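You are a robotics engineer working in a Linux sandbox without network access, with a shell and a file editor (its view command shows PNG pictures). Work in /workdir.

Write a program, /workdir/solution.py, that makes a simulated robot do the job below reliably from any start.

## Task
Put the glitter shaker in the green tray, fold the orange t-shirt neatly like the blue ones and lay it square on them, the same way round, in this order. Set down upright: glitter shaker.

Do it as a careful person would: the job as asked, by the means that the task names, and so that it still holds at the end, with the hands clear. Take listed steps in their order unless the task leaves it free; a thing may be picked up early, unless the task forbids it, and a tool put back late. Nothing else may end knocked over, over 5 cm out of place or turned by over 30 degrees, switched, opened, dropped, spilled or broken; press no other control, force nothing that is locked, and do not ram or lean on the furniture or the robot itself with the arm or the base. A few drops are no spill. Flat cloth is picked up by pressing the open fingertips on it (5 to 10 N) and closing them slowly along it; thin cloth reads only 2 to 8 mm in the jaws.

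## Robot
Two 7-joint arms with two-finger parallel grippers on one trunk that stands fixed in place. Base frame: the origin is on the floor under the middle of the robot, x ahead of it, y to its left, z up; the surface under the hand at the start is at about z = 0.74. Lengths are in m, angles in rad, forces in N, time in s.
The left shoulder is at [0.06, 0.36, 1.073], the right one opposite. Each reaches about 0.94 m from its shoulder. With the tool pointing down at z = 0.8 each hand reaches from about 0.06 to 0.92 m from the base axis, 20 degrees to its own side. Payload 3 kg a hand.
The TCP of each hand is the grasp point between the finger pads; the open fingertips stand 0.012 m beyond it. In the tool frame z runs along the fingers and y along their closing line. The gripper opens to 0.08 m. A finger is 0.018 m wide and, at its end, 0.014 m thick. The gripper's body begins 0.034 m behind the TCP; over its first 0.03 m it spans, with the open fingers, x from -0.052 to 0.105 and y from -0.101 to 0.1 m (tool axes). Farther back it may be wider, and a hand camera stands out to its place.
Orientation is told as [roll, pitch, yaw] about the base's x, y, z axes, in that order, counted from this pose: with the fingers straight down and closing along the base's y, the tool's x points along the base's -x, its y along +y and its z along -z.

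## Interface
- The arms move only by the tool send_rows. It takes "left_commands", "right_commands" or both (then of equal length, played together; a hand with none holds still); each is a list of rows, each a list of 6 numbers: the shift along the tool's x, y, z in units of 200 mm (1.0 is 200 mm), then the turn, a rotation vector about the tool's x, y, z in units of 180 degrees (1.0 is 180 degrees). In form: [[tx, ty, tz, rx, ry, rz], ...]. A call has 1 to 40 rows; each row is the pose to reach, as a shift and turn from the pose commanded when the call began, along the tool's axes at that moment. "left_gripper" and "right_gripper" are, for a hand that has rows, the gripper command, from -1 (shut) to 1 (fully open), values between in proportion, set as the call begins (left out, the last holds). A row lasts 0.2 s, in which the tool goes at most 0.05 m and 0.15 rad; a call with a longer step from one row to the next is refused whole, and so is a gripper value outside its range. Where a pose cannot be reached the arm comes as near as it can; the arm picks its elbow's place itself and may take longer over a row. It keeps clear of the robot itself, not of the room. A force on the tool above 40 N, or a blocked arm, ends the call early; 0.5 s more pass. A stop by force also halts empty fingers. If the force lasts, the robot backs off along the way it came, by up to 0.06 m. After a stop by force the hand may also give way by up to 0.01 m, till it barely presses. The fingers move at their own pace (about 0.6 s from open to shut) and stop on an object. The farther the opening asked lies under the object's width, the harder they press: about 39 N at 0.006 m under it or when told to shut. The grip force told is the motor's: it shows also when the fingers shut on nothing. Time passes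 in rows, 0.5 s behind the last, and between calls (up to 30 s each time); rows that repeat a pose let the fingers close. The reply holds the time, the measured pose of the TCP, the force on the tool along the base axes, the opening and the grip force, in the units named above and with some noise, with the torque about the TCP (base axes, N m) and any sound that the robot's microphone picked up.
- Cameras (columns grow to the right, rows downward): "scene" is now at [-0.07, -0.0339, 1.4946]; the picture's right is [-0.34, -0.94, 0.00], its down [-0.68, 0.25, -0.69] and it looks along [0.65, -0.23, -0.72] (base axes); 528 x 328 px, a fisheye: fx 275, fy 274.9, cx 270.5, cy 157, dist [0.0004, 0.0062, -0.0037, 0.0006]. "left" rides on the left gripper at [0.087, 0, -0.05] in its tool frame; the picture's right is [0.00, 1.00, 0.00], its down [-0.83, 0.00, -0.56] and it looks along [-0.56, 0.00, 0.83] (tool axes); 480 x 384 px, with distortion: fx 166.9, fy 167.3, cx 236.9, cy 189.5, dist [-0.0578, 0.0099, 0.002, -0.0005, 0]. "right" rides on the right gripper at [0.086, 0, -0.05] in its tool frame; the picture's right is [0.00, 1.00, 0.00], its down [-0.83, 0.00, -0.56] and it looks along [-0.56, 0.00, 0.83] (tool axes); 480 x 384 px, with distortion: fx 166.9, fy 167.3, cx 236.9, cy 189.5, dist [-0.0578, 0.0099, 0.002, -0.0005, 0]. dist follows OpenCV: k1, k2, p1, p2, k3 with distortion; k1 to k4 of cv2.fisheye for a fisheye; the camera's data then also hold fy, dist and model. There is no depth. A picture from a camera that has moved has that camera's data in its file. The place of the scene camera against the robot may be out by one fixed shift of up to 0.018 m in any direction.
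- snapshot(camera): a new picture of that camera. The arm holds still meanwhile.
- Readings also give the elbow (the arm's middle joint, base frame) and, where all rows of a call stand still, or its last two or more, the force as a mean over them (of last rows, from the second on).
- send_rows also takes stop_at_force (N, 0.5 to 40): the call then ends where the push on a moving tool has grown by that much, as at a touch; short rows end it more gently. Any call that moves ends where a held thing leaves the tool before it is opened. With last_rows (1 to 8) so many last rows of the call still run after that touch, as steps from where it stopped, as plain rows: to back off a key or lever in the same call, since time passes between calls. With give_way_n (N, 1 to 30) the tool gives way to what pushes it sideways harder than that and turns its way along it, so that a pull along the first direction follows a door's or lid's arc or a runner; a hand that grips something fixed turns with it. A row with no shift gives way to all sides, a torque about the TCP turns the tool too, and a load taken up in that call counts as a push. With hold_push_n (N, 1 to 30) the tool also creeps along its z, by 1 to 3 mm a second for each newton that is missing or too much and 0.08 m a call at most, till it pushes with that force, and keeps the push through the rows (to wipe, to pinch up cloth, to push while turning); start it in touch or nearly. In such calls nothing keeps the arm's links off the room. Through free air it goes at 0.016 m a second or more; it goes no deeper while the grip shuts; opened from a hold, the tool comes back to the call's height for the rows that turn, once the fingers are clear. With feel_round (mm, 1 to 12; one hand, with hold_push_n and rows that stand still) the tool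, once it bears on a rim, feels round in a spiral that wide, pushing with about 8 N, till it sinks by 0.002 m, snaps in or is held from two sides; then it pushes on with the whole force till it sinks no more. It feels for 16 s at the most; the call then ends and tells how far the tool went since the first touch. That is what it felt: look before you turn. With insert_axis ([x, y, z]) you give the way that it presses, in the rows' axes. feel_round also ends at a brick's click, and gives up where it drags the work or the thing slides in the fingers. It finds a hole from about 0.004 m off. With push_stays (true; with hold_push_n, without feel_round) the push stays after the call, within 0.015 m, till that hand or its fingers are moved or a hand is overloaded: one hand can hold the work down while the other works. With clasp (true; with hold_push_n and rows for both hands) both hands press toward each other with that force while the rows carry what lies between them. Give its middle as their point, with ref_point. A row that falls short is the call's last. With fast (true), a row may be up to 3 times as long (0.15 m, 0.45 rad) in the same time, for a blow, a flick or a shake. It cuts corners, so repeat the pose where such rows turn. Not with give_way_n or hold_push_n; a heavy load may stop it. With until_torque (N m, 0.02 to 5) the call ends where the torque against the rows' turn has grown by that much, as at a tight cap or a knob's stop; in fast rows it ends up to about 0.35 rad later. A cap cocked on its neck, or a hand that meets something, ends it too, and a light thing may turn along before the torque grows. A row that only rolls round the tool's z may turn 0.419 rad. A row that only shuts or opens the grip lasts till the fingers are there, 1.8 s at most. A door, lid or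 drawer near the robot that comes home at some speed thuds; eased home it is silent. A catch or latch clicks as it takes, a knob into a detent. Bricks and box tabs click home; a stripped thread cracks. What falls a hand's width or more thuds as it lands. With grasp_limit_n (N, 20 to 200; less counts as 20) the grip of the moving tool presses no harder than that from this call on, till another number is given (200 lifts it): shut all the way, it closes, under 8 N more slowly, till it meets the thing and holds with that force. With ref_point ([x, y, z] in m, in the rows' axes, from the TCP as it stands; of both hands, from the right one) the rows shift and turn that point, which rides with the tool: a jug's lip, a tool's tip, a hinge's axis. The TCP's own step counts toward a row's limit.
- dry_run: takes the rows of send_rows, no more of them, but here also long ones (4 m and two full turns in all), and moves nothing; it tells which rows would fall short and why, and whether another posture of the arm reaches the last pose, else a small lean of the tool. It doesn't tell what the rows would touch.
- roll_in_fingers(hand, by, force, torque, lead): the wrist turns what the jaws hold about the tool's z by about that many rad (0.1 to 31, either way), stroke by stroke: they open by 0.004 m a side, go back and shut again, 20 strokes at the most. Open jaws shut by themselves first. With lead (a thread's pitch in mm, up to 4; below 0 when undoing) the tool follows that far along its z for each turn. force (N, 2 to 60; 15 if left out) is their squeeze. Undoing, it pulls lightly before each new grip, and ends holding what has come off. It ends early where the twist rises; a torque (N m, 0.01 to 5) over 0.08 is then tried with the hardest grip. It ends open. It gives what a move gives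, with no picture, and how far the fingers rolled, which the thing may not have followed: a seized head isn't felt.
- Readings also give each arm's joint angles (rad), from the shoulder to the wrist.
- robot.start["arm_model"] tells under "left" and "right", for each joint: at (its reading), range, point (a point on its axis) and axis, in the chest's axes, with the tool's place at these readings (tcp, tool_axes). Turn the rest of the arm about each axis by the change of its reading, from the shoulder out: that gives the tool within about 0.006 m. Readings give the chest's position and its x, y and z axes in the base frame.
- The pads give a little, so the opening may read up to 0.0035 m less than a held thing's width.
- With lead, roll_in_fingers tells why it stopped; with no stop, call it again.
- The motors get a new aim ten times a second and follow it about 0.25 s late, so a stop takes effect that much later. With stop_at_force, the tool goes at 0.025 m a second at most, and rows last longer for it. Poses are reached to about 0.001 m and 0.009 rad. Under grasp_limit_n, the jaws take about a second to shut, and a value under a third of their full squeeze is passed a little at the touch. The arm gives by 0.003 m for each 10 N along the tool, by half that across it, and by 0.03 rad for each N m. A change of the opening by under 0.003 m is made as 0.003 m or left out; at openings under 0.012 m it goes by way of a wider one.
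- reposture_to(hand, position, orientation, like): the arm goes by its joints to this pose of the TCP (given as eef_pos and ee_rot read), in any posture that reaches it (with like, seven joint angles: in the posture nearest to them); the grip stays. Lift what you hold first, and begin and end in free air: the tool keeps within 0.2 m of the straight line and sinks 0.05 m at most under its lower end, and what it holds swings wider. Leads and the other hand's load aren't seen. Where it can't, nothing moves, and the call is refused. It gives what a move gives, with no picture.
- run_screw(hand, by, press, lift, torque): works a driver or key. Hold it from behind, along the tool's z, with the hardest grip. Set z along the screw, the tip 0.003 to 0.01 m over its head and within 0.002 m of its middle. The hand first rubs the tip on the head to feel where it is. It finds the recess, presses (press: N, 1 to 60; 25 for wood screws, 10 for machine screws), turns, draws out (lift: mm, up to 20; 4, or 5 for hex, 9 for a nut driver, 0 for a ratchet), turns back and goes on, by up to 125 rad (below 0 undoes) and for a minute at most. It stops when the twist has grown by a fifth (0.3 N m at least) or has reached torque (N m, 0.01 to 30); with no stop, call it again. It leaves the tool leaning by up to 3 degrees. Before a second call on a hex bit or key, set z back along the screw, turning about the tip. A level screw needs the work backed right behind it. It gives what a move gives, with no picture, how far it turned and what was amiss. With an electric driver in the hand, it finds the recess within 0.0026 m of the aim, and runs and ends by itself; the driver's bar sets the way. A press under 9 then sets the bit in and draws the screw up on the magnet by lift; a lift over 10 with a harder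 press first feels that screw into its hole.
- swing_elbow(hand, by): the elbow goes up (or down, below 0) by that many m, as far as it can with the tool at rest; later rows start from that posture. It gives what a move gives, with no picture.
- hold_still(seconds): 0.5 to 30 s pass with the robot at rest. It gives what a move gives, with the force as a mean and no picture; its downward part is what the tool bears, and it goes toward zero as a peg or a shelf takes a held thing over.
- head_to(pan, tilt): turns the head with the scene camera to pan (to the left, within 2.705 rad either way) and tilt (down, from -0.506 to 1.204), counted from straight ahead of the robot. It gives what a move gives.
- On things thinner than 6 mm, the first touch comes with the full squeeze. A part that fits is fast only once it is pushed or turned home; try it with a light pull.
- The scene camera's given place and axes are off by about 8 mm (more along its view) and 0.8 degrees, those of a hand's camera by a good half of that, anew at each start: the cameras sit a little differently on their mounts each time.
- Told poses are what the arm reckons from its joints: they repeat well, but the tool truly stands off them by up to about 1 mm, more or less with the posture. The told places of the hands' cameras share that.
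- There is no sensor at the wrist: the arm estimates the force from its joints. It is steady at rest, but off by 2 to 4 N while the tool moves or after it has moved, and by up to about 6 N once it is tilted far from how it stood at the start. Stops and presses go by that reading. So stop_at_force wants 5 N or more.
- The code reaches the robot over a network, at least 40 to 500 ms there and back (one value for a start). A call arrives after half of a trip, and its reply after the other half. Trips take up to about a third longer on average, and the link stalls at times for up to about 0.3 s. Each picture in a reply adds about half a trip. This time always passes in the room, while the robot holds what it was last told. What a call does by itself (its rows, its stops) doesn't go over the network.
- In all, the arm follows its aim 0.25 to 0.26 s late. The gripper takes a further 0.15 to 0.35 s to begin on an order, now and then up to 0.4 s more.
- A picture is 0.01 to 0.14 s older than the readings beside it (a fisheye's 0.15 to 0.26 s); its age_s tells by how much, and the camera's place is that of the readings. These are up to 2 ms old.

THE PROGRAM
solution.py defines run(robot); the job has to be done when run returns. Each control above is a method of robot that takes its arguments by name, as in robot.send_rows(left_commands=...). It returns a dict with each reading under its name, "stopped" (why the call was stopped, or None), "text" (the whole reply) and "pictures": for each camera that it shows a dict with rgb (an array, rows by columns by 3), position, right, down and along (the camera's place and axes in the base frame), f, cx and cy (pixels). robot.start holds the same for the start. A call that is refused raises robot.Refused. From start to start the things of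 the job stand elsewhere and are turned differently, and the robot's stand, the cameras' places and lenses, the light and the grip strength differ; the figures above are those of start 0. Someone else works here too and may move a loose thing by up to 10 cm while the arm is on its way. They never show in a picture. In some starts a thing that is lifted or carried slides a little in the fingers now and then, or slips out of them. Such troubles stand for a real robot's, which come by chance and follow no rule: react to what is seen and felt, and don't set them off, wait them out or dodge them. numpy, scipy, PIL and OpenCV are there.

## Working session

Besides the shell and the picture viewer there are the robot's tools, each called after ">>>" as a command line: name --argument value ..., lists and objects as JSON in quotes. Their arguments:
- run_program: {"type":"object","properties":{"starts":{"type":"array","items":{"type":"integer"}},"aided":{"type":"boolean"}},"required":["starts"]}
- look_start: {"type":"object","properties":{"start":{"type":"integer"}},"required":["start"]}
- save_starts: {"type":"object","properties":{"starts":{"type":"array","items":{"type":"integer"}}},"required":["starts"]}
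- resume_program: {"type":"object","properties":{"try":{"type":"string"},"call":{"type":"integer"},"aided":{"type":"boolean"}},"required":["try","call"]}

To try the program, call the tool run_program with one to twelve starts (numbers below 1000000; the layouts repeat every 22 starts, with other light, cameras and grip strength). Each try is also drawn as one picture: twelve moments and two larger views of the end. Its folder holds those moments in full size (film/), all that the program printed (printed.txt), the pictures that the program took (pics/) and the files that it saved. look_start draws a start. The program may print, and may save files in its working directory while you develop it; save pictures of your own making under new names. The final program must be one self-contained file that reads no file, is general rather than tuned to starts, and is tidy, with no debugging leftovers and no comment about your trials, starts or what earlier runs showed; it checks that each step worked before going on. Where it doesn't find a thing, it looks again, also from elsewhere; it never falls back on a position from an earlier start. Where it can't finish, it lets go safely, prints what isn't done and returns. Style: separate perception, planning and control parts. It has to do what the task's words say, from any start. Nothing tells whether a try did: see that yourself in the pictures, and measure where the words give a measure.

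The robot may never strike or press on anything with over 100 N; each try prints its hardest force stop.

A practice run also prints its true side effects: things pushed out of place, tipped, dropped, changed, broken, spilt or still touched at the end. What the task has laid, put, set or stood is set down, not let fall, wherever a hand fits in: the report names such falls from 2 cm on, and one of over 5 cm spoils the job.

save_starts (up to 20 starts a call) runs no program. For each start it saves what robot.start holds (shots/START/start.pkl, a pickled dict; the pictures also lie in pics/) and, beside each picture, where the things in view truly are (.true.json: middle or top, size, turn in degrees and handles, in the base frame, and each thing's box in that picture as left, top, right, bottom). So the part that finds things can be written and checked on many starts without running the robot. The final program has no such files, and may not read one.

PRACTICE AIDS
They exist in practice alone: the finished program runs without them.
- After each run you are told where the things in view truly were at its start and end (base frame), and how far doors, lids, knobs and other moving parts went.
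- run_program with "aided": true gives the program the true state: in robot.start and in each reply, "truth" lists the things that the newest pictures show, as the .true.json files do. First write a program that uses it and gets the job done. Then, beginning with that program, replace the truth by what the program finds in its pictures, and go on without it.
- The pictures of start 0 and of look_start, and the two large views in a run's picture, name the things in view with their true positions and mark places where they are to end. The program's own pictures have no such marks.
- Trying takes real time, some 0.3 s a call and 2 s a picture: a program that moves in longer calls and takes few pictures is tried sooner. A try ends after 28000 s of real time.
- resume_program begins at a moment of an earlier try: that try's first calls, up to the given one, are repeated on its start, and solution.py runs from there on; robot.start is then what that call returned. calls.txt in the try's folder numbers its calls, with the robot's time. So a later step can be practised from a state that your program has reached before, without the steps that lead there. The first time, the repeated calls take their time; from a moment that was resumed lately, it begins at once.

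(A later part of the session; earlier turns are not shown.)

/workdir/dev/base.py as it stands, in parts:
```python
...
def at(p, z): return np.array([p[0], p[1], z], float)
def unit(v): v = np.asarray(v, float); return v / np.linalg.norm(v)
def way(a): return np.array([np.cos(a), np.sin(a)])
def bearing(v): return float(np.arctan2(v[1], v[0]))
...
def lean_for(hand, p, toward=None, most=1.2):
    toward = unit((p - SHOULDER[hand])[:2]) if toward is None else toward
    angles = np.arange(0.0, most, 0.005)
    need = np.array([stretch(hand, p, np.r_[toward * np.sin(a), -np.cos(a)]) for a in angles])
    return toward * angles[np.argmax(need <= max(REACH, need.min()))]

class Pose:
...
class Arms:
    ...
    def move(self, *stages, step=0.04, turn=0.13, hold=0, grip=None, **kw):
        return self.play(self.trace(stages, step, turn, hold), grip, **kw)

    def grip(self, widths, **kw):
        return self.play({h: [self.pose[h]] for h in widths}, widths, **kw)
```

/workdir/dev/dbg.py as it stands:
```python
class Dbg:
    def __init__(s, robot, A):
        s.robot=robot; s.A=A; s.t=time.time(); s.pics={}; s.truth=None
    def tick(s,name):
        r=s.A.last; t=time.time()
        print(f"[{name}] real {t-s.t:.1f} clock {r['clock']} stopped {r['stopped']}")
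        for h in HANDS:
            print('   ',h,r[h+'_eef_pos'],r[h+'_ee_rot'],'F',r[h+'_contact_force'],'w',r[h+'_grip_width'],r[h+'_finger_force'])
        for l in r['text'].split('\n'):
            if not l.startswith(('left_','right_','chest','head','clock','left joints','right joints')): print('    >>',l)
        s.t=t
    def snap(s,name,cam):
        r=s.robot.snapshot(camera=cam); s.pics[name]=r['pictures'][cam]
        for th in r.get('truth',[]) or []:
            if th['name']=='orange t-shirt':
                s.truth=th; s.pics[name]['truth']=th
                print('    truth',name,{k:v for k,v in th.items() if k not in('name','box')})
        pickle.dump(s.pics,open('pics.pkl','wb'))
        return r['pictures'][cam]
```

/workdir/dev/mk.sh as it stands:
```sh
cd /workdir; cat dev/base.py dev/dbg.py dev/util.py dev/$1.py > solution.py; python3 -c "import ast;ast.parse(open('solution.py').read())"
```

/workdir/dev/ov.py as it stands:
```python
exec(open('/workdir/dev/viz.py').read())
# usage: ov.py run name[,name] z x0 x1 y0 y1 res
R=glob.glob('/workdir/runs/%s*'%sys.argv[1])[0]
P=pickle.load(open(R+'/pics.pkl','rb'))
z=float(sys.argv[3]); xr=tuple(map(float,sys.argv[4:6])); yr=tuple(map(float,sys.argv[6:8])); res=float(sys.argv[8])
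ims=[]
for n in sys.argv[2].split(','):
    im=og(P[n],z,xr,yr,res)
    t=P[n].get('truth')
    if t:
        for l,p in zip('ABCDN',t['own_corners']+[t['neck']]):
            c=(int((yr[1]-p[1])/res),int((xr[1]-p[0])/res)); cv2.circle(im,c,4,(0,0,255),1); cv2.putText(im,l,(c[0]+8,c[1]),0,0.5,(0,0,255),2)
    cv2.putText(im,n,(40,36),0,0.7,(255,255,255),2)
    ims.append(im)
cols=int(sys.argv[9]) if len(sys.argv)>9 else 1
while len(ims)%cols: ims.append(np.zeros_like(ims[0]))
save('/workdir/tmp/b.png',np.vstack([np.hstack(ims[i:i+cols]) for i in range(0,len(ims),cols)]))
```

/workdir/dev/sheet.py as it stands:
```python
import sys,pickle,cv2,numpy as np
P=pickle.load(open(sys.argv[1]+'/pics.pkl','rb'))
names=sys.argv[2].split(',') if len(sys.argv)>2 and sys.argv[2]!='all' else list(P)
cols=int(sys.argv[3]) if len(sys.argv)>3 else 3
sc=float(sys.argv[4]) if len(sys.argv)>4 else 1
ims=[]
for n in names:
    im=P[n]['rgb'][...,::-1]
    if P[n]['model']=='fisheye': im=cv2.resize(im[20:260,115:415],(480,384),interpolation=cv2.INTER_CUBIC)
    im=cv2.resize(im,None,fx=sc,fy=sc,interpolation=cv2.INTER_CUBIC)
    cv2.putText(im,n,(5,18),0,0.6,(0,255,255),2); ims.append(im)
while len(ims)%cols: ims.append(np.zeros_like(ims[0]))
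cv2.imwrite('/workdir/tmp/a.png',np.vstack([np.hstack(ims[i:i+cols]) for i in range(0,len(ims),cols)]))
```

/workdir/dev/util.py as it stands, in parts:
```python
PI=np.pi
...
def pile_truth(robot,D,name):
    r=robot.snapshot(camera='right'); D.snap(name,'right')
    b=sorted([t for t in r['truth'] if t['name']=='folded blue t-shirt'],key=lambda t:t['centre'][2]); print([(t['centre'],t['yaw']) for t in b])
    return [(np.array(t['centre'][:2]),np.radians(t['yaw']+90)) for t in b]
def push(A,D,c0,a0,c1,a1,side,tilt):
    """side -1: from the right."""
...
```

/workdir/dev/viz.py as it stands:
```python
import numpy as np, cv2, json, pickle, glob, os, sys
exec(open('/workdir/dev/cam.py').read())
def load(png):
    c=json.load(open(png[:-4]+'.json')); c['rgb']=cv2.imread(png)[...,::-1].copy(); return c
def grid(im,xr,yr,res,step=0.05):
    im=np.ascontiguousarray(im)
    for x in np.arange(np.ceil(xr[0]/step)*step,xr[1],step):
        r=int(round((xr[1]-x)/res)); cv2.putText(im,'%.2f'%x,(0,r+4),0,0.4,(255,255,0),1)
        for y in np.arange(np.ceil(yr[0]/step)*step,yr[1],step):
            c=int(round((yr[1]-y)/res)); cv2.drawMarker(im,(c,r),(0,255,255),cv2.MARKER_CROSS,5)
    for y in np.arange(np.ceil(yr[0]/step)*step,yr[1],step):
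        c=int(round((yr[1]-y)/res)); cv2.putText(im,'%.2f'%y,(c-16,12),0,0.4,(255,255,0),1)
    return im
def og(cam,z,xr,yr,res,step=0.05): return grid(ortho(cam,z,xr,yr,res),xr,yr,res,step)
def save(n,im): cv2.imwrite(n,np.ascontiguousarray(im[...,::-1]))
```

>>> resume_program --try "018_start0" --call 53 --aided true

```text
start 0: the program ran to its end; ended at 146 s after 17 calls; force stops 0; side effects: hs tee is still touched; picture: runs/027_start0/film.png
truly, at the start (base frame, m): glitter shaker middle [0.706, -0.282, 0.766], turned 119.0 degrees; green tray top [0.74, 0.353, 0.744], turned -93.0 degrees; orange t-shirt middle [0.704, 0.06, 0.75], its own corners (two of the hem, then the upper outer ends) [[0.644, 0.157, 0.767], [0.622, 0.117, 0.742], [0.71, 0.245, 0.758], [0.664, -0.209, 0.741]], the middle of its top edge [0.67, -0.019, 0.772], 42% lying open; small tray middle [0.74, 0.353, 0.752], turned -93.0 degrees
truly, at the end (base frame, m): green tray top [0.741, 0.361, 0.744], turned -91.0 degrees; orange t-shirt middle [0.664, -0.004, 0.756], its own corners (two of the hem, then the upper outer ends) [[0.811, -0.03, 0.751], [0.686, -0.17, 0.752], [0.669, 0.037, 0.79], [0.703, 0.019, 0.745]], the middle of its top edge [0.676, -0.061, 0.785], 31% lying open; small tray middle [0.741, 0.361, 0.752], turned -91.0 degrees; folded blue t-shirt middle [0.719, -0.49, 0.771], turned -92.0 degrees; folded blue t-shirt middle [0.728, -0.501, 0.75], turned -95.0 degrees
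.54, 0.061, 0.742], [0.901, -0.248, 0.748], [1.015, -0.082, 0.744]], 'top_z': 0.772, 'own_corners': [[1.002, -0.082, 0.759], [0.901, -0.231, 0.752], [0.687, 0.098, 0.758], [0.648, 0.047, 0.766]], 'lies_open': 0.57, 'neck': [0.58, 0.111, 0.742]}
    truth r2 {'centre': [0.753, -0.003, 0.748], 'corners': [[0.648, 0.188, 0.744], [0.54, 0.061, 0.742], [0.901, -0.248, 0.748], [1.015, -0.082, 0.744]], 'top_z': 0.772, 'own_corners': [[1.002, -0.082, 0.759], [0.901, -0.231, 0.752], [0.687, 0.098, 0.758], [0.648, 0.047, 0.766]], 'lies_open': 0.57, 'neck': [0.58, 0.111, 0.742]}
[drag] real 19.5 clock 138.3 stopped None
    left [0.4871, 0.2777, 0.8197] [-0.007, 0.005, -2.206] F [-1.0, -0.3, 0.1] w 0.0008 0.1
    right [0.3947, 0.1496, 0.817] [-0.002, -0.052, 0.944] F [1.1, -1.3, 0.7] w 0.0036 9.4
    truth s2 {'centre': [0.568, 0.085, 0.752], 'corners': [[0.494, 0.287, 0.746], [0.383, 0.186, 0.797], [0.674, -0.178, 0.748], [0.818, 0.012, 0.753]], 'top_z': 0.828, 'own_corners': [[0.804, -0.026, 0.751], [0.676, -0.162, 0.752], [0.518, 0.195, 0.762], [0.478, 0.145, 0.778]], 'lies_open': 0.55, 'neck': [0.414, 0.213, 0.752]}
[fold] real 30.4 clock 143.1 stopped None
    left [0.8168, 0.0344, 0.7719] [0.197, 0.047, -2.201] F [-0.9, 0.6, -0.6] w 0.0008 0.0
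    right [0.7257, -0.0915, 0.7723] [0.0, -0.056, 0.937] F [-0.2, -0.7, 2.3] w 0.0036 8.8
    truth s3 {'centre': [0.663, -0.005, 0.756], 'corners': [[0.636, 0.137, 0.759], [0.544, -0.053, 0.746], [0.684, -0.187, 0.748], [0.826, 0.009, 0.753]], 'top_z': 0.806, 'own_corners': [[0.811, -0.03, 0.751], [0.686, -0.17, 0.752], [0.669, 0.036, 0.79], [0.703, 0.019, 0.745]], 'lies_open': 0.31, 'neck': [0.675, -0.063, 0.78]}
CUT None ['left hand out of reach, approached as far as the arm can: row 1 (row 1: the arm is stretched; short by 0.017 m and 0.0 rad)']
[look] real 16.7 clock 145.4 stopped None
    left [0.8241, 0.0295, 0.7724] [0.197, 0.046, -2.199] F [-0.9, 1.3, 0.0] w 0.0298 0.0
    right [0.7454, -0.1058, 0.7722] [0.002, -0.056, 0.937] F [-0.6, -1.7, 1.2] w 0.0296 0.0
    >> left hand out of reach, approached as far as the arm can: row 1 (row 1: the arm is stretched; short by 0.017 m and 0.0 rad)
    truth l4 {'centre': [0.663, -0.004, 0.756], 'corners': [[0.636, 0.138, 0.758], [0.543, -0.053, 0.746], [0.684, -0.187, 0.748], [0.826, 0.009, 0.753]], 'top_z': 0.806, 'own_corners': [[0.811, -0.03, 0.751], [0.686, -0.17, 0.751], [0.669, 0.037, 0.79], [0.703, 0.019, 0.745]], 'lies_open': 0.31, 'neck': [0.676, -0.061, 0.785]}
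```

```bash
cd /workdir; python3 dev/sheet.py runs/027_start0 all 3
```

```text
(no output)
```

View /workdir/tmp/a.png

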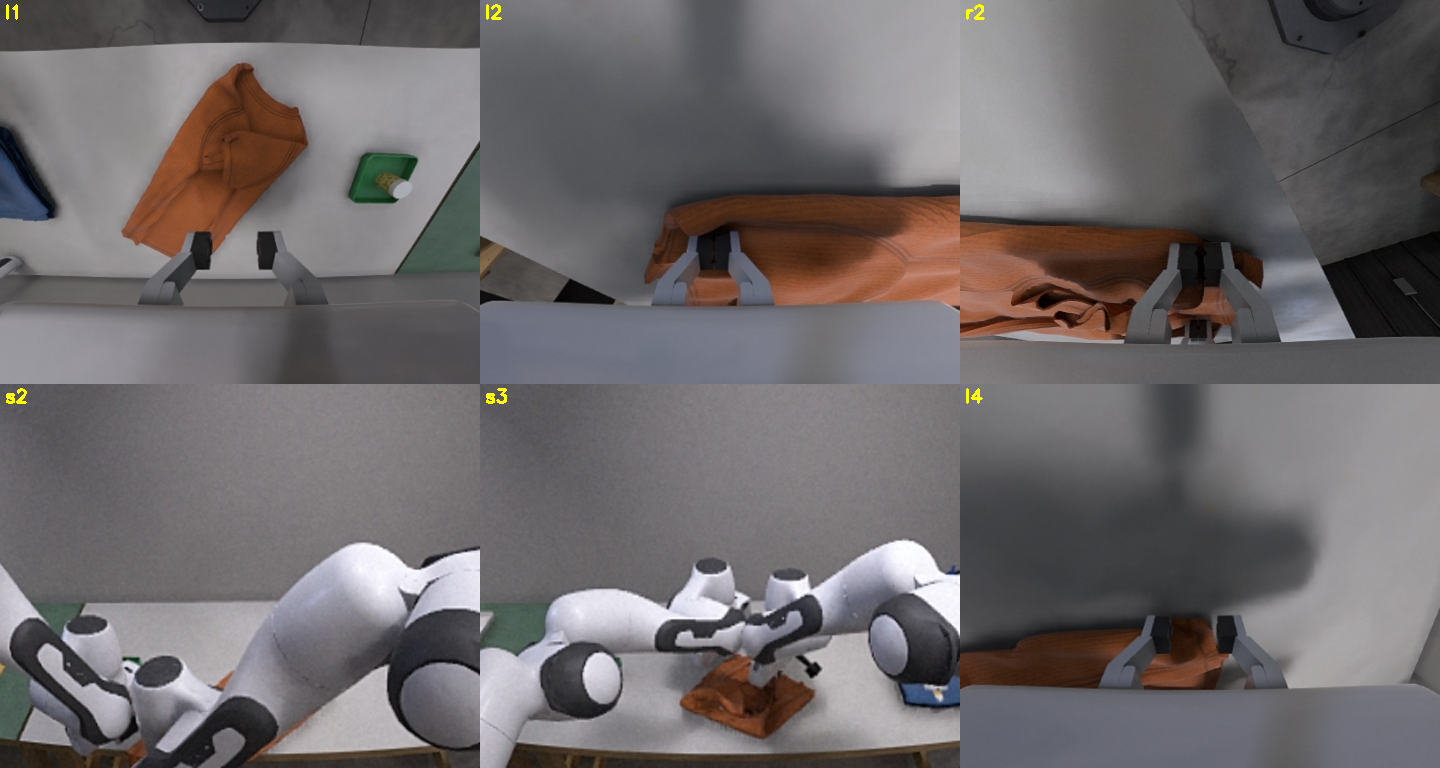

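```bash
cd /workdir; grep -v truth runs/027_start0/printed.txt | cut -c1-200 | head -24; python3 dev/ov.py 027 l1 0.748 0.48 1.05 -0.3 0.3 0.0008 1
```

```text
[touch] real 12.7 clock 114.6 stopped None
    left [0.6171, 0.1838, 0.7554] [0.0, -0.003, -1.571] F [-0.2, 0.6, 6.3] w 0.0296 0.1
    right [0.6155, -0.0654, 0.755] [-0.007, 0.002, 1.574] F [-0.7, -0.2, 5.2] w 0.0604 0.8
CUT None ['left hand out of reach, approached as far as the arm can: row 15 (row 15: the arm would meet the other arm; short by 0.004 m and 0.035 rad)']
[turn] real 20.2 clock 118.2 stopped None
    left [0.6169, 0.0891, 0.7555] [0.002, -0.012, -0.609] F [0.4, 0.6, 4.2] w 0.0298 0.0
    right [0.8227, -0.0494, 0.7572] [-0.007, 0.462, 2.564] F [-0.6, -1.6, 6.7] w 0.0604 0.1
    >> left hand out of reach, approached as far as the arm can: row 15 (row 15: the arm would meet the other arm; short by 0.004 m and 0.035 rad)
[0.586 0.108] [ 0.954 -0.162] -36.267334976185246 0.45642524031871856
[touch] real 21.2 clock 130.1 stopped None
    left [0.656, 0.1539, 0.7563] [0.0, 0.002, -2.204] F [-1.2, 2.1, 8.7] w 0.0296 0.1
    right [0.5634, 0.0287, 0.7554] [-0.012, -0.059, 0.943] F [-0.5, -1.7, 10.7] w 0.0304 0.1
[shut] real 27.8 clock 135.7 stopped None
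    left [0.6569, 0.1531, 0.7562] [0.0, 0.007, -2.206] F [0.5, -0.3, 8.9] w 0.0009 0.5
    right [0.564, 0.0286, 0.7557] [-0.012, -0.063, 0.941] F [0.5, -1.5, 12.4] w 0.0036 9.3
[drag] real 19.5 clock 138.3 stopped None
    left [0.4871, 0.2777, 0.8197] [-0.007, 0.005, -2.206] F [-1.0, -0.3, 0.1] w 0.0008 0.1
    right [0.3947, 0.1496, 0.817] [-0.002, -0.052, 0.944] F [1.1, -1.3, 0.7] w 0.0036 9.4
[fold] real 30.4 clock 143.1 stopped None
    left [0.8168, 0.0344, 0.7719] [0.197, 0.047, -2.201] F [-0.9, 0.6, -0.6] w 0.0008 0.0
    right [0.7257, -0.0915, 0.7723] [0.0, -0.056, 0.937] F [-0.2, -0.7, 2.3] w 0.0036 8.8
CUT None ['left hand out of reach, approached as far as the arm can: row 1 (row 1: the arm is stretched; short by 0.017 m and 0.0 rad)']
[look] real 16.7 clock 145.4 stopped None
    left [0.8241, 0.0295, 0.7724] [0.197, 0.046, -2.199] F [-0.9, 1.3, 0.0] w 0.0298 0.0
```

View /workdir/tmp/b.png

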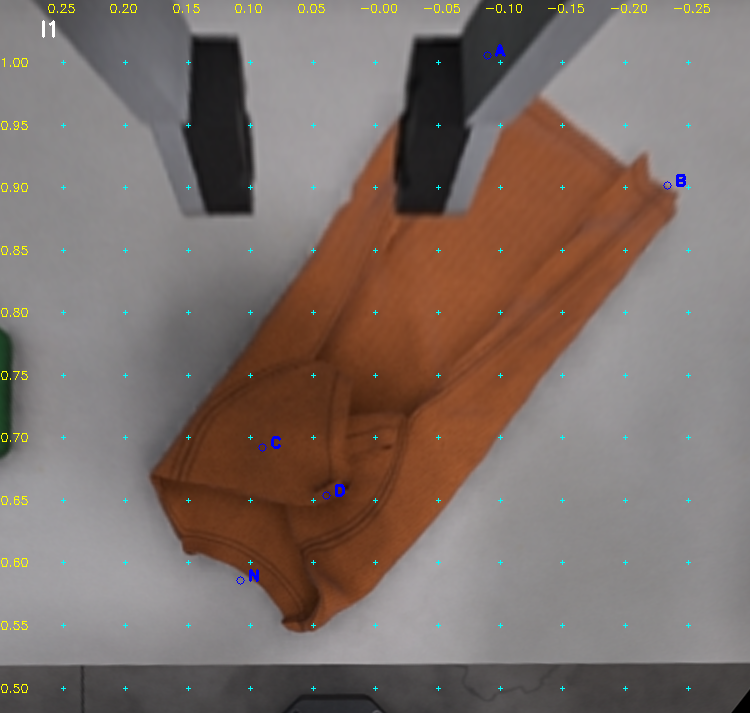

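```bash
cd /workdir; cat > dev/e23.py <<'E'
def run(robot):
    A = Arms(robot); D=Dbg(robot,A)
    A.move(dict(right=Pose([0.68,-0.47,1.0],0)),step=0.048); b=pile_truth(robot,D,'p0')
    c0=np.array([0.70,-0.06]); c1=np.array([0.665,0.10]); a0=np.radians(-30)
    def one(s,z): return dict(left=Pose(at(c0+(c1-c0)*s,z),a0*(1-s)))
    A.move(one(0,0.84),step=0.048,grip={'left':0.08})
    A.move(one(0,0.757),step=0.02); D.tick('press')
    A.move(one(1,0.757),step=0.02)
    A.move(one(1,0.84),dict(left=Pose([0.62,0.12,0.98],0,[-0.1,0]))); D.snap('l1','left'); t=D.truth
    pc=np.array([0.72,-0.19]); pa=np.radians(15)
    if not push(A,D,b[0][0],b[0][1],pc,pa,-1,0): return
    A.move(dict(right=Pose([0.66,-0.22,1.0],0)),step=0.048); b1=pile_truth(robot,D,'p1')
    q=sorted([np.array(c[:2]) for c in t['corners']],key=lambda p:p[0])[:2]; q.sort(key=lambda p:-p[1])
    n=unit(q[0]-q[1]); a=bearing(n)-PI/2; e=way(a); g=(q[0]+q[1])/2+e*0.004; print(q,np.degrees(a))
    hs=0.082
    def pair(c,a,z,hs=hs,**k):
        n=way(a+PI/2); l=at(c+n*hs,z); r=at(c-n*hs,z)
        return dict(left=Pose(l,a-PI/2,lean_for('left',l)-n*0.05),right=Pose(r,a+PI/2,lean_for('right',r)+n*0.05),**k)
    A.move(pair(g,a,0.86),step=0.048,grip={'left':0.045,'right':0.045})
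    if not A.move(pair(g,a,0.7535),step=0.02): return
    D.tick('touch')
    A.grip({'left':0,'right':0}); D.tick('shut'); D.snap('l2','left'); D.snap('r2','right')
    if not A.move(pair(g+e*0.02,a,0.84),pair(g+e*0.08,a,0.94),pair(g+e*0.12,a,1.04),step=0.04): return
    D.tick('hang'); D.snap('s3','scene')
    c,pa=b1[-1]; f=way(pa)
    def P(d,z,**k): return pair(c+f*d,pa,z,**k)
    if not A.move(P(0.13,1.04),P(0.135,1.0,hold=2),step=0.035): return
    D.tick('over'); D.snap('s4','scene')
    if not A.move(P(0.08,0.98),P(0.0,0.93),P(-0.07,0.86),P(-0.11,0.802),step=0.025): return
    D.tick('laid'); D.snap('l5','left')
    A.grip({'left':0.03,'right':0.03})
    A.move(P(-0.125,0.815),P(-0.13,0.88),dict(left=Pose([0.6,0.3,1.0],0),right=Pose([0.66,-0.2,1.02],0))); D.snap('r6','right'); D.snap('s6','scene')
    b2=pile_truth(robot,D,'p2')
    c,pa=b2[0] if len(b2)==2 else b1[0]
    if not push(A,D,c,pa,b[0][0],b[0][1],1,0.6): return
    A.move(dict(right=Pose([0.68,-0.47,1.02],0)),step=0.048); pile_truth(robot,D,'p3')
E
bash dev/mk.sh e23
```

```text
(no output)
```

>>> resume_program --try "023_start0" --call 72 --aided true

```text
start 0: the program ran to its end; ended at 216 s after 35 calls; force stops 1, the hardest at 40 N; side effects: hs pile was pushed out of place; hs tee is still touched; picture: runs/028_start0/film.png
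truly, at the start (base frame, m): glitter shaker middle [0.706, -0.282, 0.766], turned 119.0 degrees; green tray top [0.74, 0.353, 0.744], turned -93.0 degrees; orange t-shirt middle [0.704, 0.06, 0.75], its own corners (two of the hem, then the upper outer ends) [[0.644, 0.157, 0.767], [0.622, 0.117, 0.742], [0.71, 0.245, 0.758], [0.664, -0.209, 0.741]], the middle of its top edge [0.67, -0.019, 0.772], 42% lying open; small tray middle [0.74, 0.353, 0.752], turned -93.0 degrees
truly, at the end (base frame, m): glitter shaker middle [0.746, 0.376, 0.77], turned 120.0 degrees; green tray top [0.741, 0.361, 0.744], turned -91.0 degrees; orange t-shirt middle [0.694, -0.274, 0.791], its own corners (two of the hem, then the upper outer ends) [[0.758, -0.21, 0.794], [0.79, -0.362, 0.785], [0.784, -0.287, 0.785], [0.741, -0.244, 0.794]], the middle of its top edge [0.822, -0.252, 0.783], 34% lying open; folded blue t-shirt middle [0.717, -0.261, 0.75], turned -83.0 degrees; small tray middle [0.741, 0.361, 0.752], turned -91.0 degrees
.001, 0.843], [0.736, 0.073, 0.845], [0.734, 0.131, 0.872]], 'lies_open': 0.11, 'neck': [0.772, 0.091, 0.806]}
[over] real 23.9 clock 199.8 stopped None
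    left [0.7949, -0.0777, 0.9986] [0.242, -0.321, -1.291] F [-1.0, 0.8, 0.1] w 0.007 21.3
    right [0.8445, -0.2334, 0.9993] [-0.07, -0.038, 1.885] F [-0.9, -0.2, 0.1] w 0.0065 24.5
    truth s4 {'centre': [0.833, -0.158, 0.893], 'corners': [[0.846, -0.037, 0.793], [0.78, -0.051, 0.985], [0.844, -0.266, 0.983], [0.923, -0.246, 0.797]], 'top_z': 1.017, 'own_corners': [[0.822, -0.116, 0.813], [0.865, -0.247, 0.802], [0.83, -0.186, 0.802], [0.809, -0.14, 0.838]], 'lies_open': 0.1, 'neck': [0.835, -0.16, 0.767]}
[laid] real 29.0 clock 203.3 stopped None
    left [0.5622, -0.1548, 0.8031] [0.003, -0.051, -1.252] F [0.1, -0.4, 3.6] w 0.007 21.7
    right [0.6127, -0.3088, 0.8028] [-0.011, -0.051, 1.887] F [1.6, -0.3, 3.4] w 0.0065 24.4
    truth l5 {'centre': [0.68, -0.203, 0.792], 'corners': [[0.735, -0.044, 0.784], [0.544, -0.126, 0.798], [0.619, -0.343, 0.794], [0.825, -0.283, 0.773]], 'top_z': 0.817, 'own_corners': [[0.731, -0.129, 0.794], [0.791, -0.272, 0.786], [0.771, -0.2, 0.785], [0.721, -0.165, 0.794]], 'lies_open': 0.33, 'neck': [0.802, -0.159, 0.782]}
    truth r6 {'centre': [0.685, -0.203, 0.791], 'corners': [[0.744, -0.046, 0.78], [0.546, -0.123, 0.78], [0.614, -0.341, 0.782], [0.83, -0.285, 0.773]], 'top_z': 0.817, 'own_corners': [[0.738, -0.13, 0.793], [0.796, -0.274, 0.786], [0.776, -0.201, 0.785], [0.727, -0.166, 0.794]], 'lies_open': 0.34, 'neck': [0.809, -0.159, 0.782]}
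    truth s6 {'centre': [0.685, -0.203, 0.791], 'corners': [[0.744, -0.046, 0.78], [0.546, -0.123, 0.78], [0.614, -0.341, 0.782], [0.83, -0.285, 0.773]], 'top_z': 0.817, 'own_corners': [[0.738, -0.13, 0.793], [0.796, -0.274, 0.786], [0.776, -0.201, 0.785], [0.727, -0.166, 0.794]], 'lies_open': 0.34, 'neck': [0.809, -0.159, 0.782]}
    truth p2 {'centre': [0.685, -0.203, 0.791], 'corners': [[0.744, -0.046, 0.78], [0.546, -0.123, 0.78], [0.614, -0.341, 0.782], [0.83, -0.285, 0.773]], 'top_z': 0.817, 'own_corners': [[0.738, -0.13, 0.793], [0.796, -0.274, 0.786], [0.776, -0.201, 0.785], [0.727, -0.166, 0.794]], 'lies_open': 0.34, 'neck': [0.809, -0.159, 0.782]}
[([0.706, -0.194, 0.75], -75.0)]
push [-0.00456525 -0.30971344] -0.3665191429188092 0.02051182594397577
CUT stopped in row 7 (right hand): the force on the tool passed its limit at 40 N (the readings are from after the stop); the commanded pose is now the measured one []
```

```bash
cd /workdir; grep -v truth runs/028_start0/printed.txt | cut -c1-160; python3 dev/sheet.py runs/028_start0 all 4 0.8
```

```text
[([0.728, -0.501, 0.75], -95.0), ([0.719, -0.49, 0.771], -92.0)]
[press] real 12.7 clock 165.4 stopped None
    left [0.7023, -0.0604, 0.7598] [0.0, -0.004, -0.52] F [-2.3, 0.7, 6.7] w 0.08 0.0
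    right [0.681, -0.4701, 0.9978] [0.003, -0.002, 0.004] F [0.8, -0.6, 1.5] w 0.0203 0.1
push [0.01923338 0.31209588] 0.3490658503988659 0.011301277846105542
[pushed] real 41.4 clock 180.8 stopped None
    left [0.6213, 0.1201, 0.9798] [-0.002, 0.1, 0.005] F [-0.7, -0.1, -1.1] w 0.08 0.0
    right [0.7632, -0.3015, 0.7614] [-0.009, -0.007, 1.836] F [-0.4, -0.8, 0.9] w 0.0798 0.0
[([0.703, -0.194, 0.75], -74.0), ([0.69, -0.198, 0.771], -72.0)]
[array([0.607, 0.214]), array([ 0.601, -0.016])] -1.4943335912665323
[touch] real 14.4 clock 192.0 stopped None
    left [0.6123, 0.1801, 0.7595] [0.014, -0.047, -1.593] F [-2.2, -0.3, 11.4] w 0.0446 0.0
    right [0.6089, 0.0191, 0.7592] [-0.016, -0.058, 1.546] F [-2.4, -1.6, 11.3] w 0.0446 0.0
[shut] real 20.3 clock 194.0 stopped None
    left [0.6127, 0.1804, 0.7597] [0.007, -0.047, -1.597] F [0.9, -0.1, 13.0] w 0.0072 22.1
    right [0.6095, 0.0195, 0.7595] [-0.009, -0.055, 1.548] F [-0.3, -1.3, 11.5] w 0.0067 25.3
[hang] real 24.8 clock 196.6 stopped None
    left [0.7311, 0.1782, 1.0393] [-0.002, -0.049, -1.595] F [0.4, -0.3, -1.9] w 0.0072 22.0
    right [0.7267, 0.0141, 1.0398] [0.0, -0.054, 1.548] F [0.6, -0.7, 0.3] w 0.0067 24.4
[over] real 23.9 clock 199.8 stopped None
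    left [0.7949, -0.0777, 0.9986] [0.242, -0.321, -1.291] F [-1.0, 0.8, 0.1] w 0.007 21.3
    right [0.8445, -0.2334, 0.9993] [-0.07, -0.038, 1.885] F [-0.9, -0.2, 0.1] w 0.0065 24.5
[laid] real 29.0 clock 203.3 stopped None
    left [0.5622, -0.1548, 0.8031] [0.003, -0.051, -1.252] F [0.1, -0.4, 3.6] w 0.007 21.7
    right [0.6127, -0.3088, 0.8028] [-0.011, -0.051, 1.887] F [1.6, -0.3, 3.4] w 0.0065 24.4
[([0.706, -0.194, 0.75], -75.0)]
push [-0.00456525 -0.30971344] -0.3665191429188092 0.02051182594397577
CUT stopped in row 7 (right hand): the force on the tool passed its limit at 40 N (the readings are from after the stop); the commanded pose is now the measured
```

View /workdir/tmp/a.png

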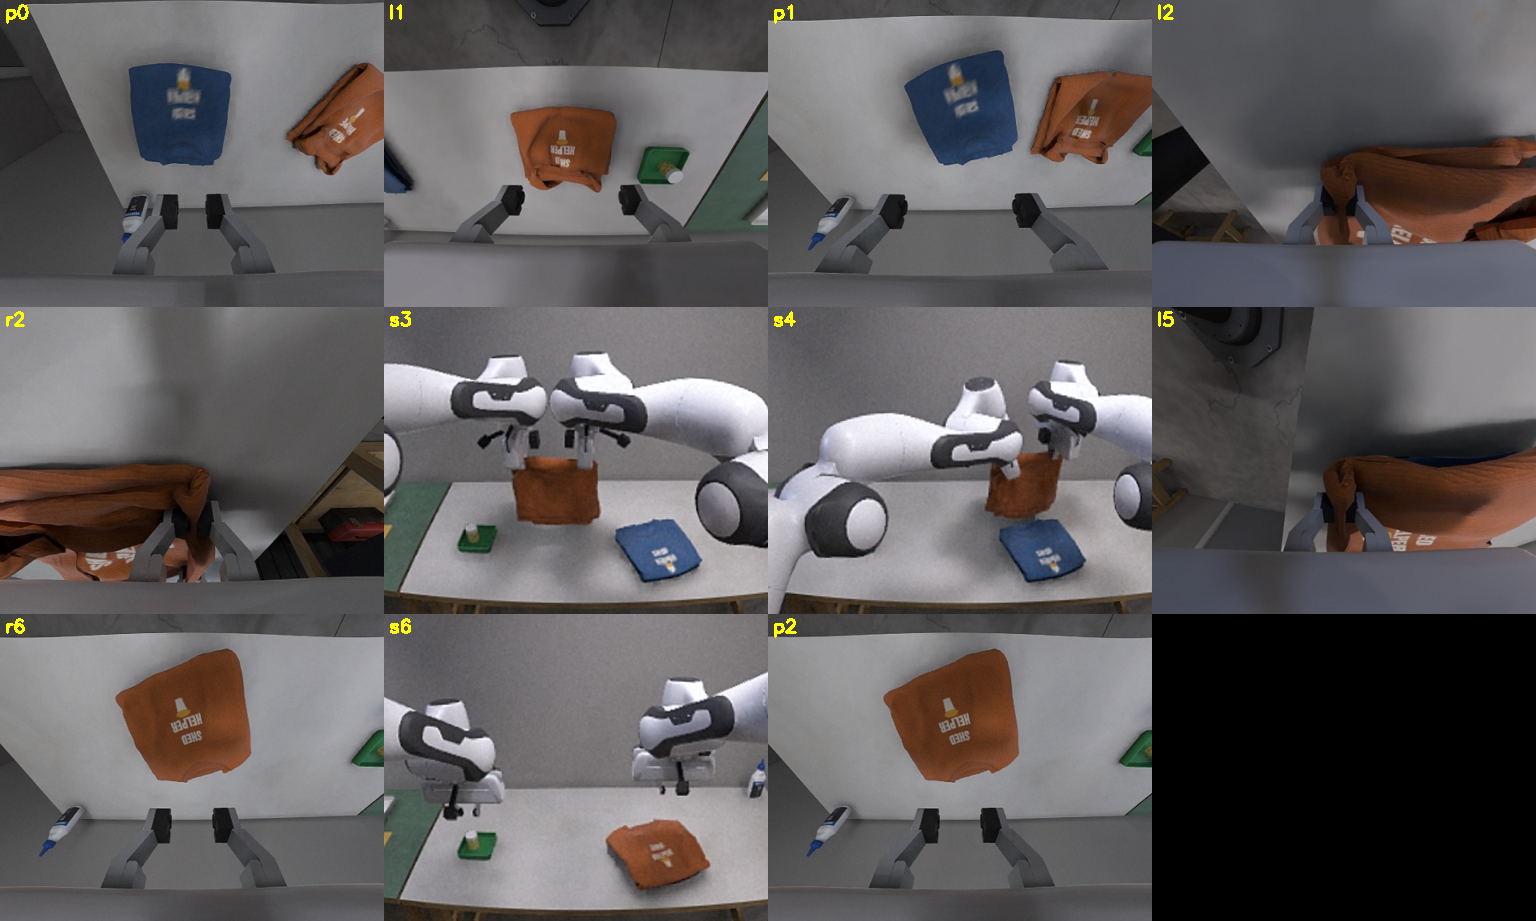

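View /workdir/runs/028_start0/film.png

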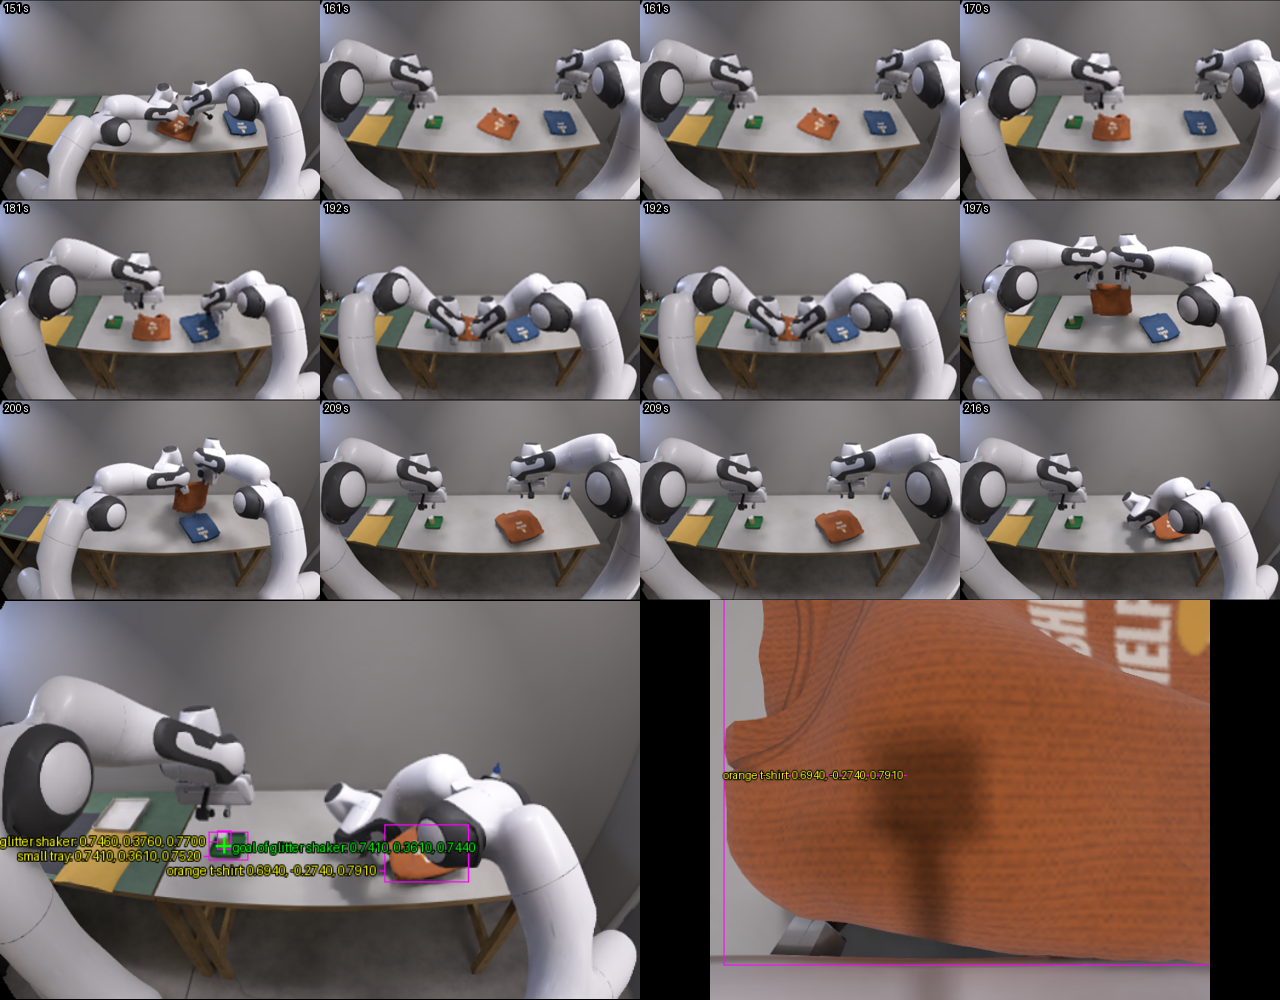

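```bash
cd /workdir; tail -32 runs/028_start0/calls.txt; python3 dev/ov.py 028 p1,p2 0.785 0.5 0.9 -0.4 0.0 0.0006 2
```

```text
76 163.8 s send_rows
77 165.4 s send_rows
78 167.8 s send_rows
79 169.8 s send_rows
80 169.8 s snapshot
81 172.8 s send_rows
82 174.4 s send_rows
83 180.8 s send_rows
84 183.0 s send_rows
85 186.6 s send_rows
86 186.6 s snapshot
87 186.7 s snapshot
88 190.2 s send_rows
89 192.0 s send_rows
90 194.0 s send_rows
91 194.1 s snapshot
92 194.2 s snapshot
93 196.6 s send_rows
94 196.7 s snapshot
95 199.8 s send_rows
96 199.8 s snapshot
97 203.3 s send_rows
98 203.3 s snapshot
99 204.6 s send_rows
100 208.8 s send_rows
101 208.8 s snapshot
102 209.0 s snapshot
103 209.1 s snapshot
104 209.2 s snapshot
105 212.8 s send_rows
106 214.5 s send_rows
107 216.4 s send_rows
```

View /workdir/tmp/b.png

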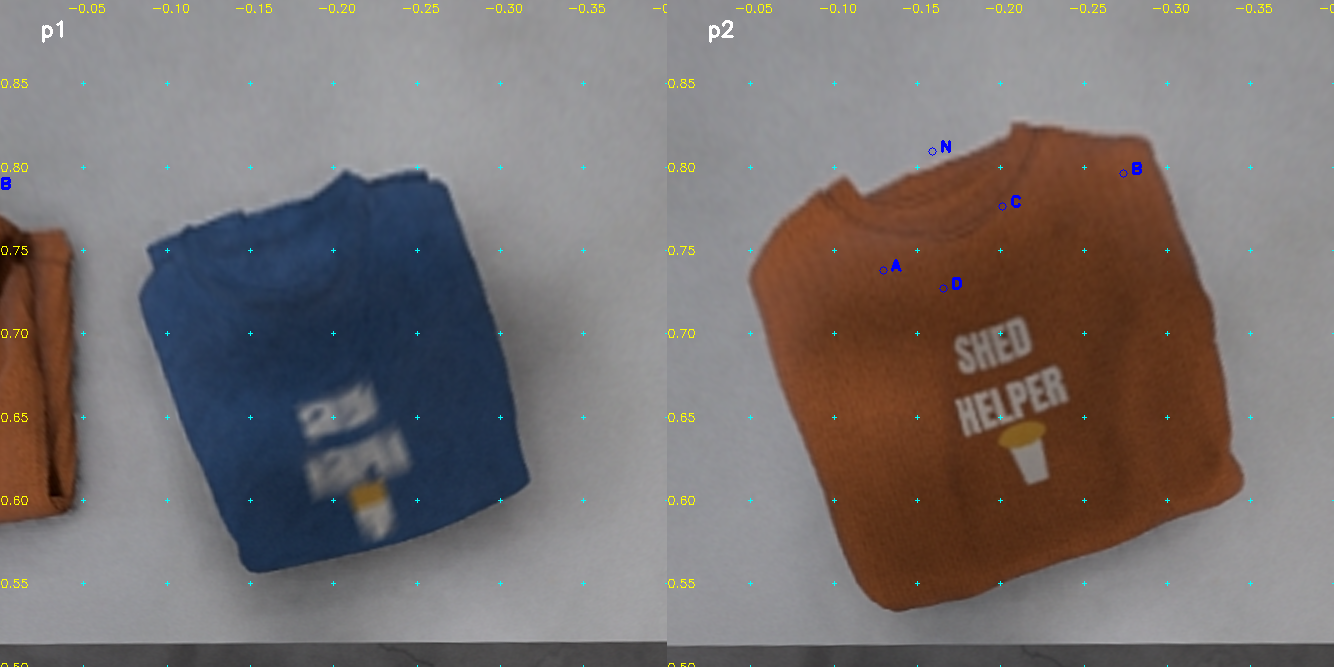

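```bash
cd /workdir; cat > dev/e24.py <<'E'
def run(robot):
    A = Arms(robot); D=Dbg(robot,A)
    D.tick('start'); p=A.pose['right']; d=-way(p.yaw)
    for i in range(1,9):
        ok=A.move(dict(right=Pose(p.p+at(d*0.015*i,0),p.yaw,p.lean)),step=0.015)
        r=A.last; print(i,r['right_eef_pos'],r['right_ee_rot'],r['right_contact_force'],r['right_ft_torque'],r['right_elbow'],r['right_joint angles'])
        if not ok: break
    D.snap('r','right'); D.snap('s','scene')
    A.move(dict(left=Pose([0.55,0.1,0.85],-PI/2+0.0,[0,-0.5]))); D.snap('l','left')
E
bash dev/mk.sh e24
```

```text
(no output)
```

>>> resume_program --try "028_start0" --call 106 --aided true

```text
start 0: the program ran to its end; ended at 224 s after 11 calls; force stops 1, the hardest at 40 N; side effects: hs pile was pushed out of place; hs tee is still touched; picture: runs/029_start0/film.png
truly, at the start (base frame, m): glitter shaker middle [0.706, -0.282, 0.766], turned 119.0 degrees; green tray top [0.74, 0.353, 0.744], turned -93.0 degrees; orange t-shirt middle [0.704, 0.06, 0.75], its own corners (two of the hem, then the upper outer ends) [[0.644, 0.157, 0.767], [0.622, 0.117, 0.742], [0.71, 0.245, 0.758], [0.664, -0.209, 0.741]], the middle of its top edge [0.67, -0.019, 0.772], 42% lying open; small tray middle [0.74, 0.353, 0.752], turned -93.0 degrees
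truly, at the end (base frame, m): glitter shaker middle [0.746, 0.376, 0.77], turned 120.0 degrees; orange t-shirt middle [0.701, -0.283, 0.791], its own corners (two of the hem, then the upper outer ends) [[0.76, -0.215, 0.794], [0.805, -0.363, 0.784], [0.791, -0.289, 0.785], [0.745, -0.25, 0.794]], the middle of its top edge [0.827, -0.25, 0.782], 34% lying open; folded blue t-shirt middle [0.722, -0.266, 0.75], turned -79.0 degrees; folded blue t-shirt middle [0.709, -0.276, 0.771], turned -78.0 degrees; small tray middle [0.741, 0.361, 0.752], turned -91.0 degrees
214.5 stopped None
    left [0.6002, 0.3, 0.9997] [0.004, 0.005, 0.002] F [-1.3, -0.1, -0.3] w 0.03 0.0
    right [0.6886, -0.0626, 0.7618] [-0.005, 0.593, 1.849] F [1.5, -1.3, 0.5] w 0.08 0.1
1 [0.693, -0.0764, 0.7621] [-0.005, 0.593, 1.849] [0.9, -0.7, 0.8] [0.09, 0.13, -0.09] [0.327, -0.2031, 1.1771] [0.524, 0.991, 0.028, 1.363, -0.691, 1.073, -0.881]
2 [0.6971, -0.0906, 0.7627] [-0.007, 0.593, 1.848] [1.1, 0.7, 2.6] [0.12, 0.11, -0.07] [0.328, -0.209, 1.1811] [0.508, 0.977, 0.021, 1.389, -0.7, 1.051, -0.888]
3 [0.7009, -0.1055, 0.7631] [-0.002, 0.594, 1.848] [-1.4, 2.5, 4.7] [0.07, 0.07, -0.22] [0.3301, -0.215, 1.185] [0.489, 0.967, 0.014, 1.408, -0.702, 1.038, -0.899]
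4 [0.7053, -0.1189, 0.7638] [0.0, 0.594, 1.848] [-0.2, 2.9, 2.3] [-0.28, -0.02, 0.04] [0.332, -0.2201, 1.1879] [0.473, 0.956, 0.009, 1.426, -0.707, 1.021, -0.909]
5 [0.7092, -0.1329, 0.7645] [0.004, 0.595, 1.85] [-1.4, 2.4, 6.8] [-0.12, 0.1, -0.14] [0.3341, -0.226, 1.19] [0.456, 0.949, 0.002, 1.442, -0.712, 1.007, -0.923]
6 [0.7133, -0.1469, 0.7647] [0.005, 0.595, 1.85] [-1.8, 4.4, 7.6] [-0.34, 0.29, -0.26] [0.3349, -0.231, 1.192] [0.438, 0.942, -0.003, 1.456, -0.717, 0.991, -0.934]
CUT stopped in row 1 (right hand): the force on the tool passed its limit at 40 N (the readings are from after the stop); the commanded pose is now the measured one []
7 [0.7149, -0.154, 0.7643] [0.012, 0.599, 1.85] [-1.1, -0.1, -0.1] [0.03, -0.07, -0.07] [0.3361, -0.233, 1.1921] [0.431, 0.942, -0.007, 1.457, -0.717, 0.993, -0.941]
    truth r {'centre': [0.701, -0.283, 0.791], 'corners': [[0.774, -0.139, 0.783], [0.568, -0.19, 0.783], [0.616, -0.414, 0.791], [0.839, -0.376, 0.772]], 'top_z': 0.814, 'own_corners': [[0.76, -0.215, 0.794], [0.805, -0.363, 0.784], [0.791, -0.289, 0.785], [0.745, -0.25, 0.794]], 'lies_open': 0.34, 'neck': [0.827, -0.25, 0.783]}
    truth s {'centre': [0.701, -0.283, 0.791], 'corners': [[0.774, -0.139, 0.783], [0.568, -0.19, 0.783], [0.616, -0.414, 0.791], [0.839, -0.376, 0.772]], 'top_z': 0.814, 'own_corners': [[0.76, -0.215, 0.794], [0.805, -0.363, 0.784], [0.791, -0.289, 0.785], [0.745, -0.25, 0.794]], 'lies_open': 0.34, 'neck': [0.827, -0.25, 0.783]}
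    truth l {'centre': [0.701, -0.283, 0.791], 'corners': [[0.774, -0.139, 0.783], [0.568, -0.19, 0.783], [0.616, -0.414, 0.791], [0.839, -0.376, 0.772]], 'top_z': 0.814, 'own_corners': [[0.76, -0.215, 0.794], [0.805, -0.363, 0.784], [0.791, -0.289, 0.785], [0.745, -0.25, 0.794]], 'lies_open': 0.34, 'neck': [0.827, -0.25, 0.782]}
```

```bash
cd /workdir; cat > dev/e25.py <<'E'
def run(robot):
    A = Arms(robot); D=Dbg(robot,A)
    if not push(A,D,np.array([0.706,-0.194]),np.radians(15),np.array([0.728,-0.501]),np.radians(-5),1,0): 
        D.tick('fail'); return
    A.move(dict(right=Pose([0.68,-0.47,1.02],0)),step=0.048); pile_truth(robot,D,'p3'); D.snap('s','scene')
E
bash dev/mk.sh e25
```

```text
(no output)
```

>>> resume_program --try "028_start0" --call 104 --aided true

```text
start 0: the program ran to its end; ended at 224 s after 8 calls; force stops 0; side effects: none; picture: runs/030_start0/film.png
truly, at the start (base frame, m): glitter shaker middle [0.706, -0.282, 0.766], turned 119.0 degrees; green tray top [0.74, 0.353, 0.744], turned -93.0 degrees; orange t-shirt middle [0.704, 0.06, 0.75], its own corners (two of the hem, then the upper outer ends) [[0.644, 0.157, 0.767], [0.622, 0.117, 0.742], [0.71, 0.245, 0.758], [0.664, -0.209, 0.741]], the middle of its top edge [0.67, -0.019, 0.772], 42% lying open; small tray middle [0.74, 0.353, 0.752], turned -93.0 degrees
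truly, at the end (base frame, m): glitter shaker middle [0.746, 0.376, 0.77], turned 120.0 degrees; green tray top [0.741, 0.361, 0.744], turned -91.0 degrees; orange t-shirt middle [0.694, -0.503, 0.791], its own corners (two of the hem, then the upper outer ends) [[0.775, -0.462, 0.795], [0.76, -0.615, 0.785], [0.776, -0.542, 0.785], [0.749, -0.49, 0.794]], the middle of its top edge [0.824, -0.521, 0.783], 33% lying open; folded blue t-shirt middle [0.717, -0.501, 0.75], turned -100.0 degrees; small tray middle [0.741, 0.361, 0.752], turned -91.0 degrees; glue bottle middle [1.01, -0.65, 0.827], turned -75.0 degrees
push [-0.00486519 -0.3093172 ] -0.3490658503988659 0.019739055003581696
[pushed] real 54.2 clock 218.6 stopped None
    left [0.6, 0.2999, 0.9995] [0.003, 0.005, 0.001] F [-0.1, 0.3, -0.1] w 0.03 0.0
    right [0.7563, -0.3849, 0.7615] [0.005, -0.005, 1.478] F [0.2, 1.1, 2.4] w 0.08 0.0
    truth p3 {'centre': [0.694, -0.503, 0.791], 'corners': [[0.61, -0.366, 0.788], [0.568, -0.59, 0.791], [0.786, -0.641, 0.772], [0.815, -0.398, 0.784]], 'top_z': 0.818, 'own_corners': [[0.775, -0.462, 0.795], [0.76, -0.615, 0.785], [0.776, -0.542, 0.785], [0.749, -0.49, 0.794]], 'lies_open': 0.33, 'neck': [0.824, -0.521, 0.783]}
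[([0.717, -0.501, 0.75], -100.0), ([0.704, -0.499, 0.771], -100.0)]
    truth s {'centre': [0.694, -0.503, 0.791], 'corners': [[0.61, -0.366, 0.788], [0.568, -0.59, 0.791], [0.786, -0.641, 0.772], [0.815, -0.398, 0.784]], 'top_z': 0.818, 'own_corners': [[0.775, -0.462, 0.795], [0.76, -0.615, 0.785], [0.776, -0.542, 0.785], [0.749, -0.49, 0.794]], 'lies_open': 0.33, 'neck': [0.824, -0.521, 0.783]}
```

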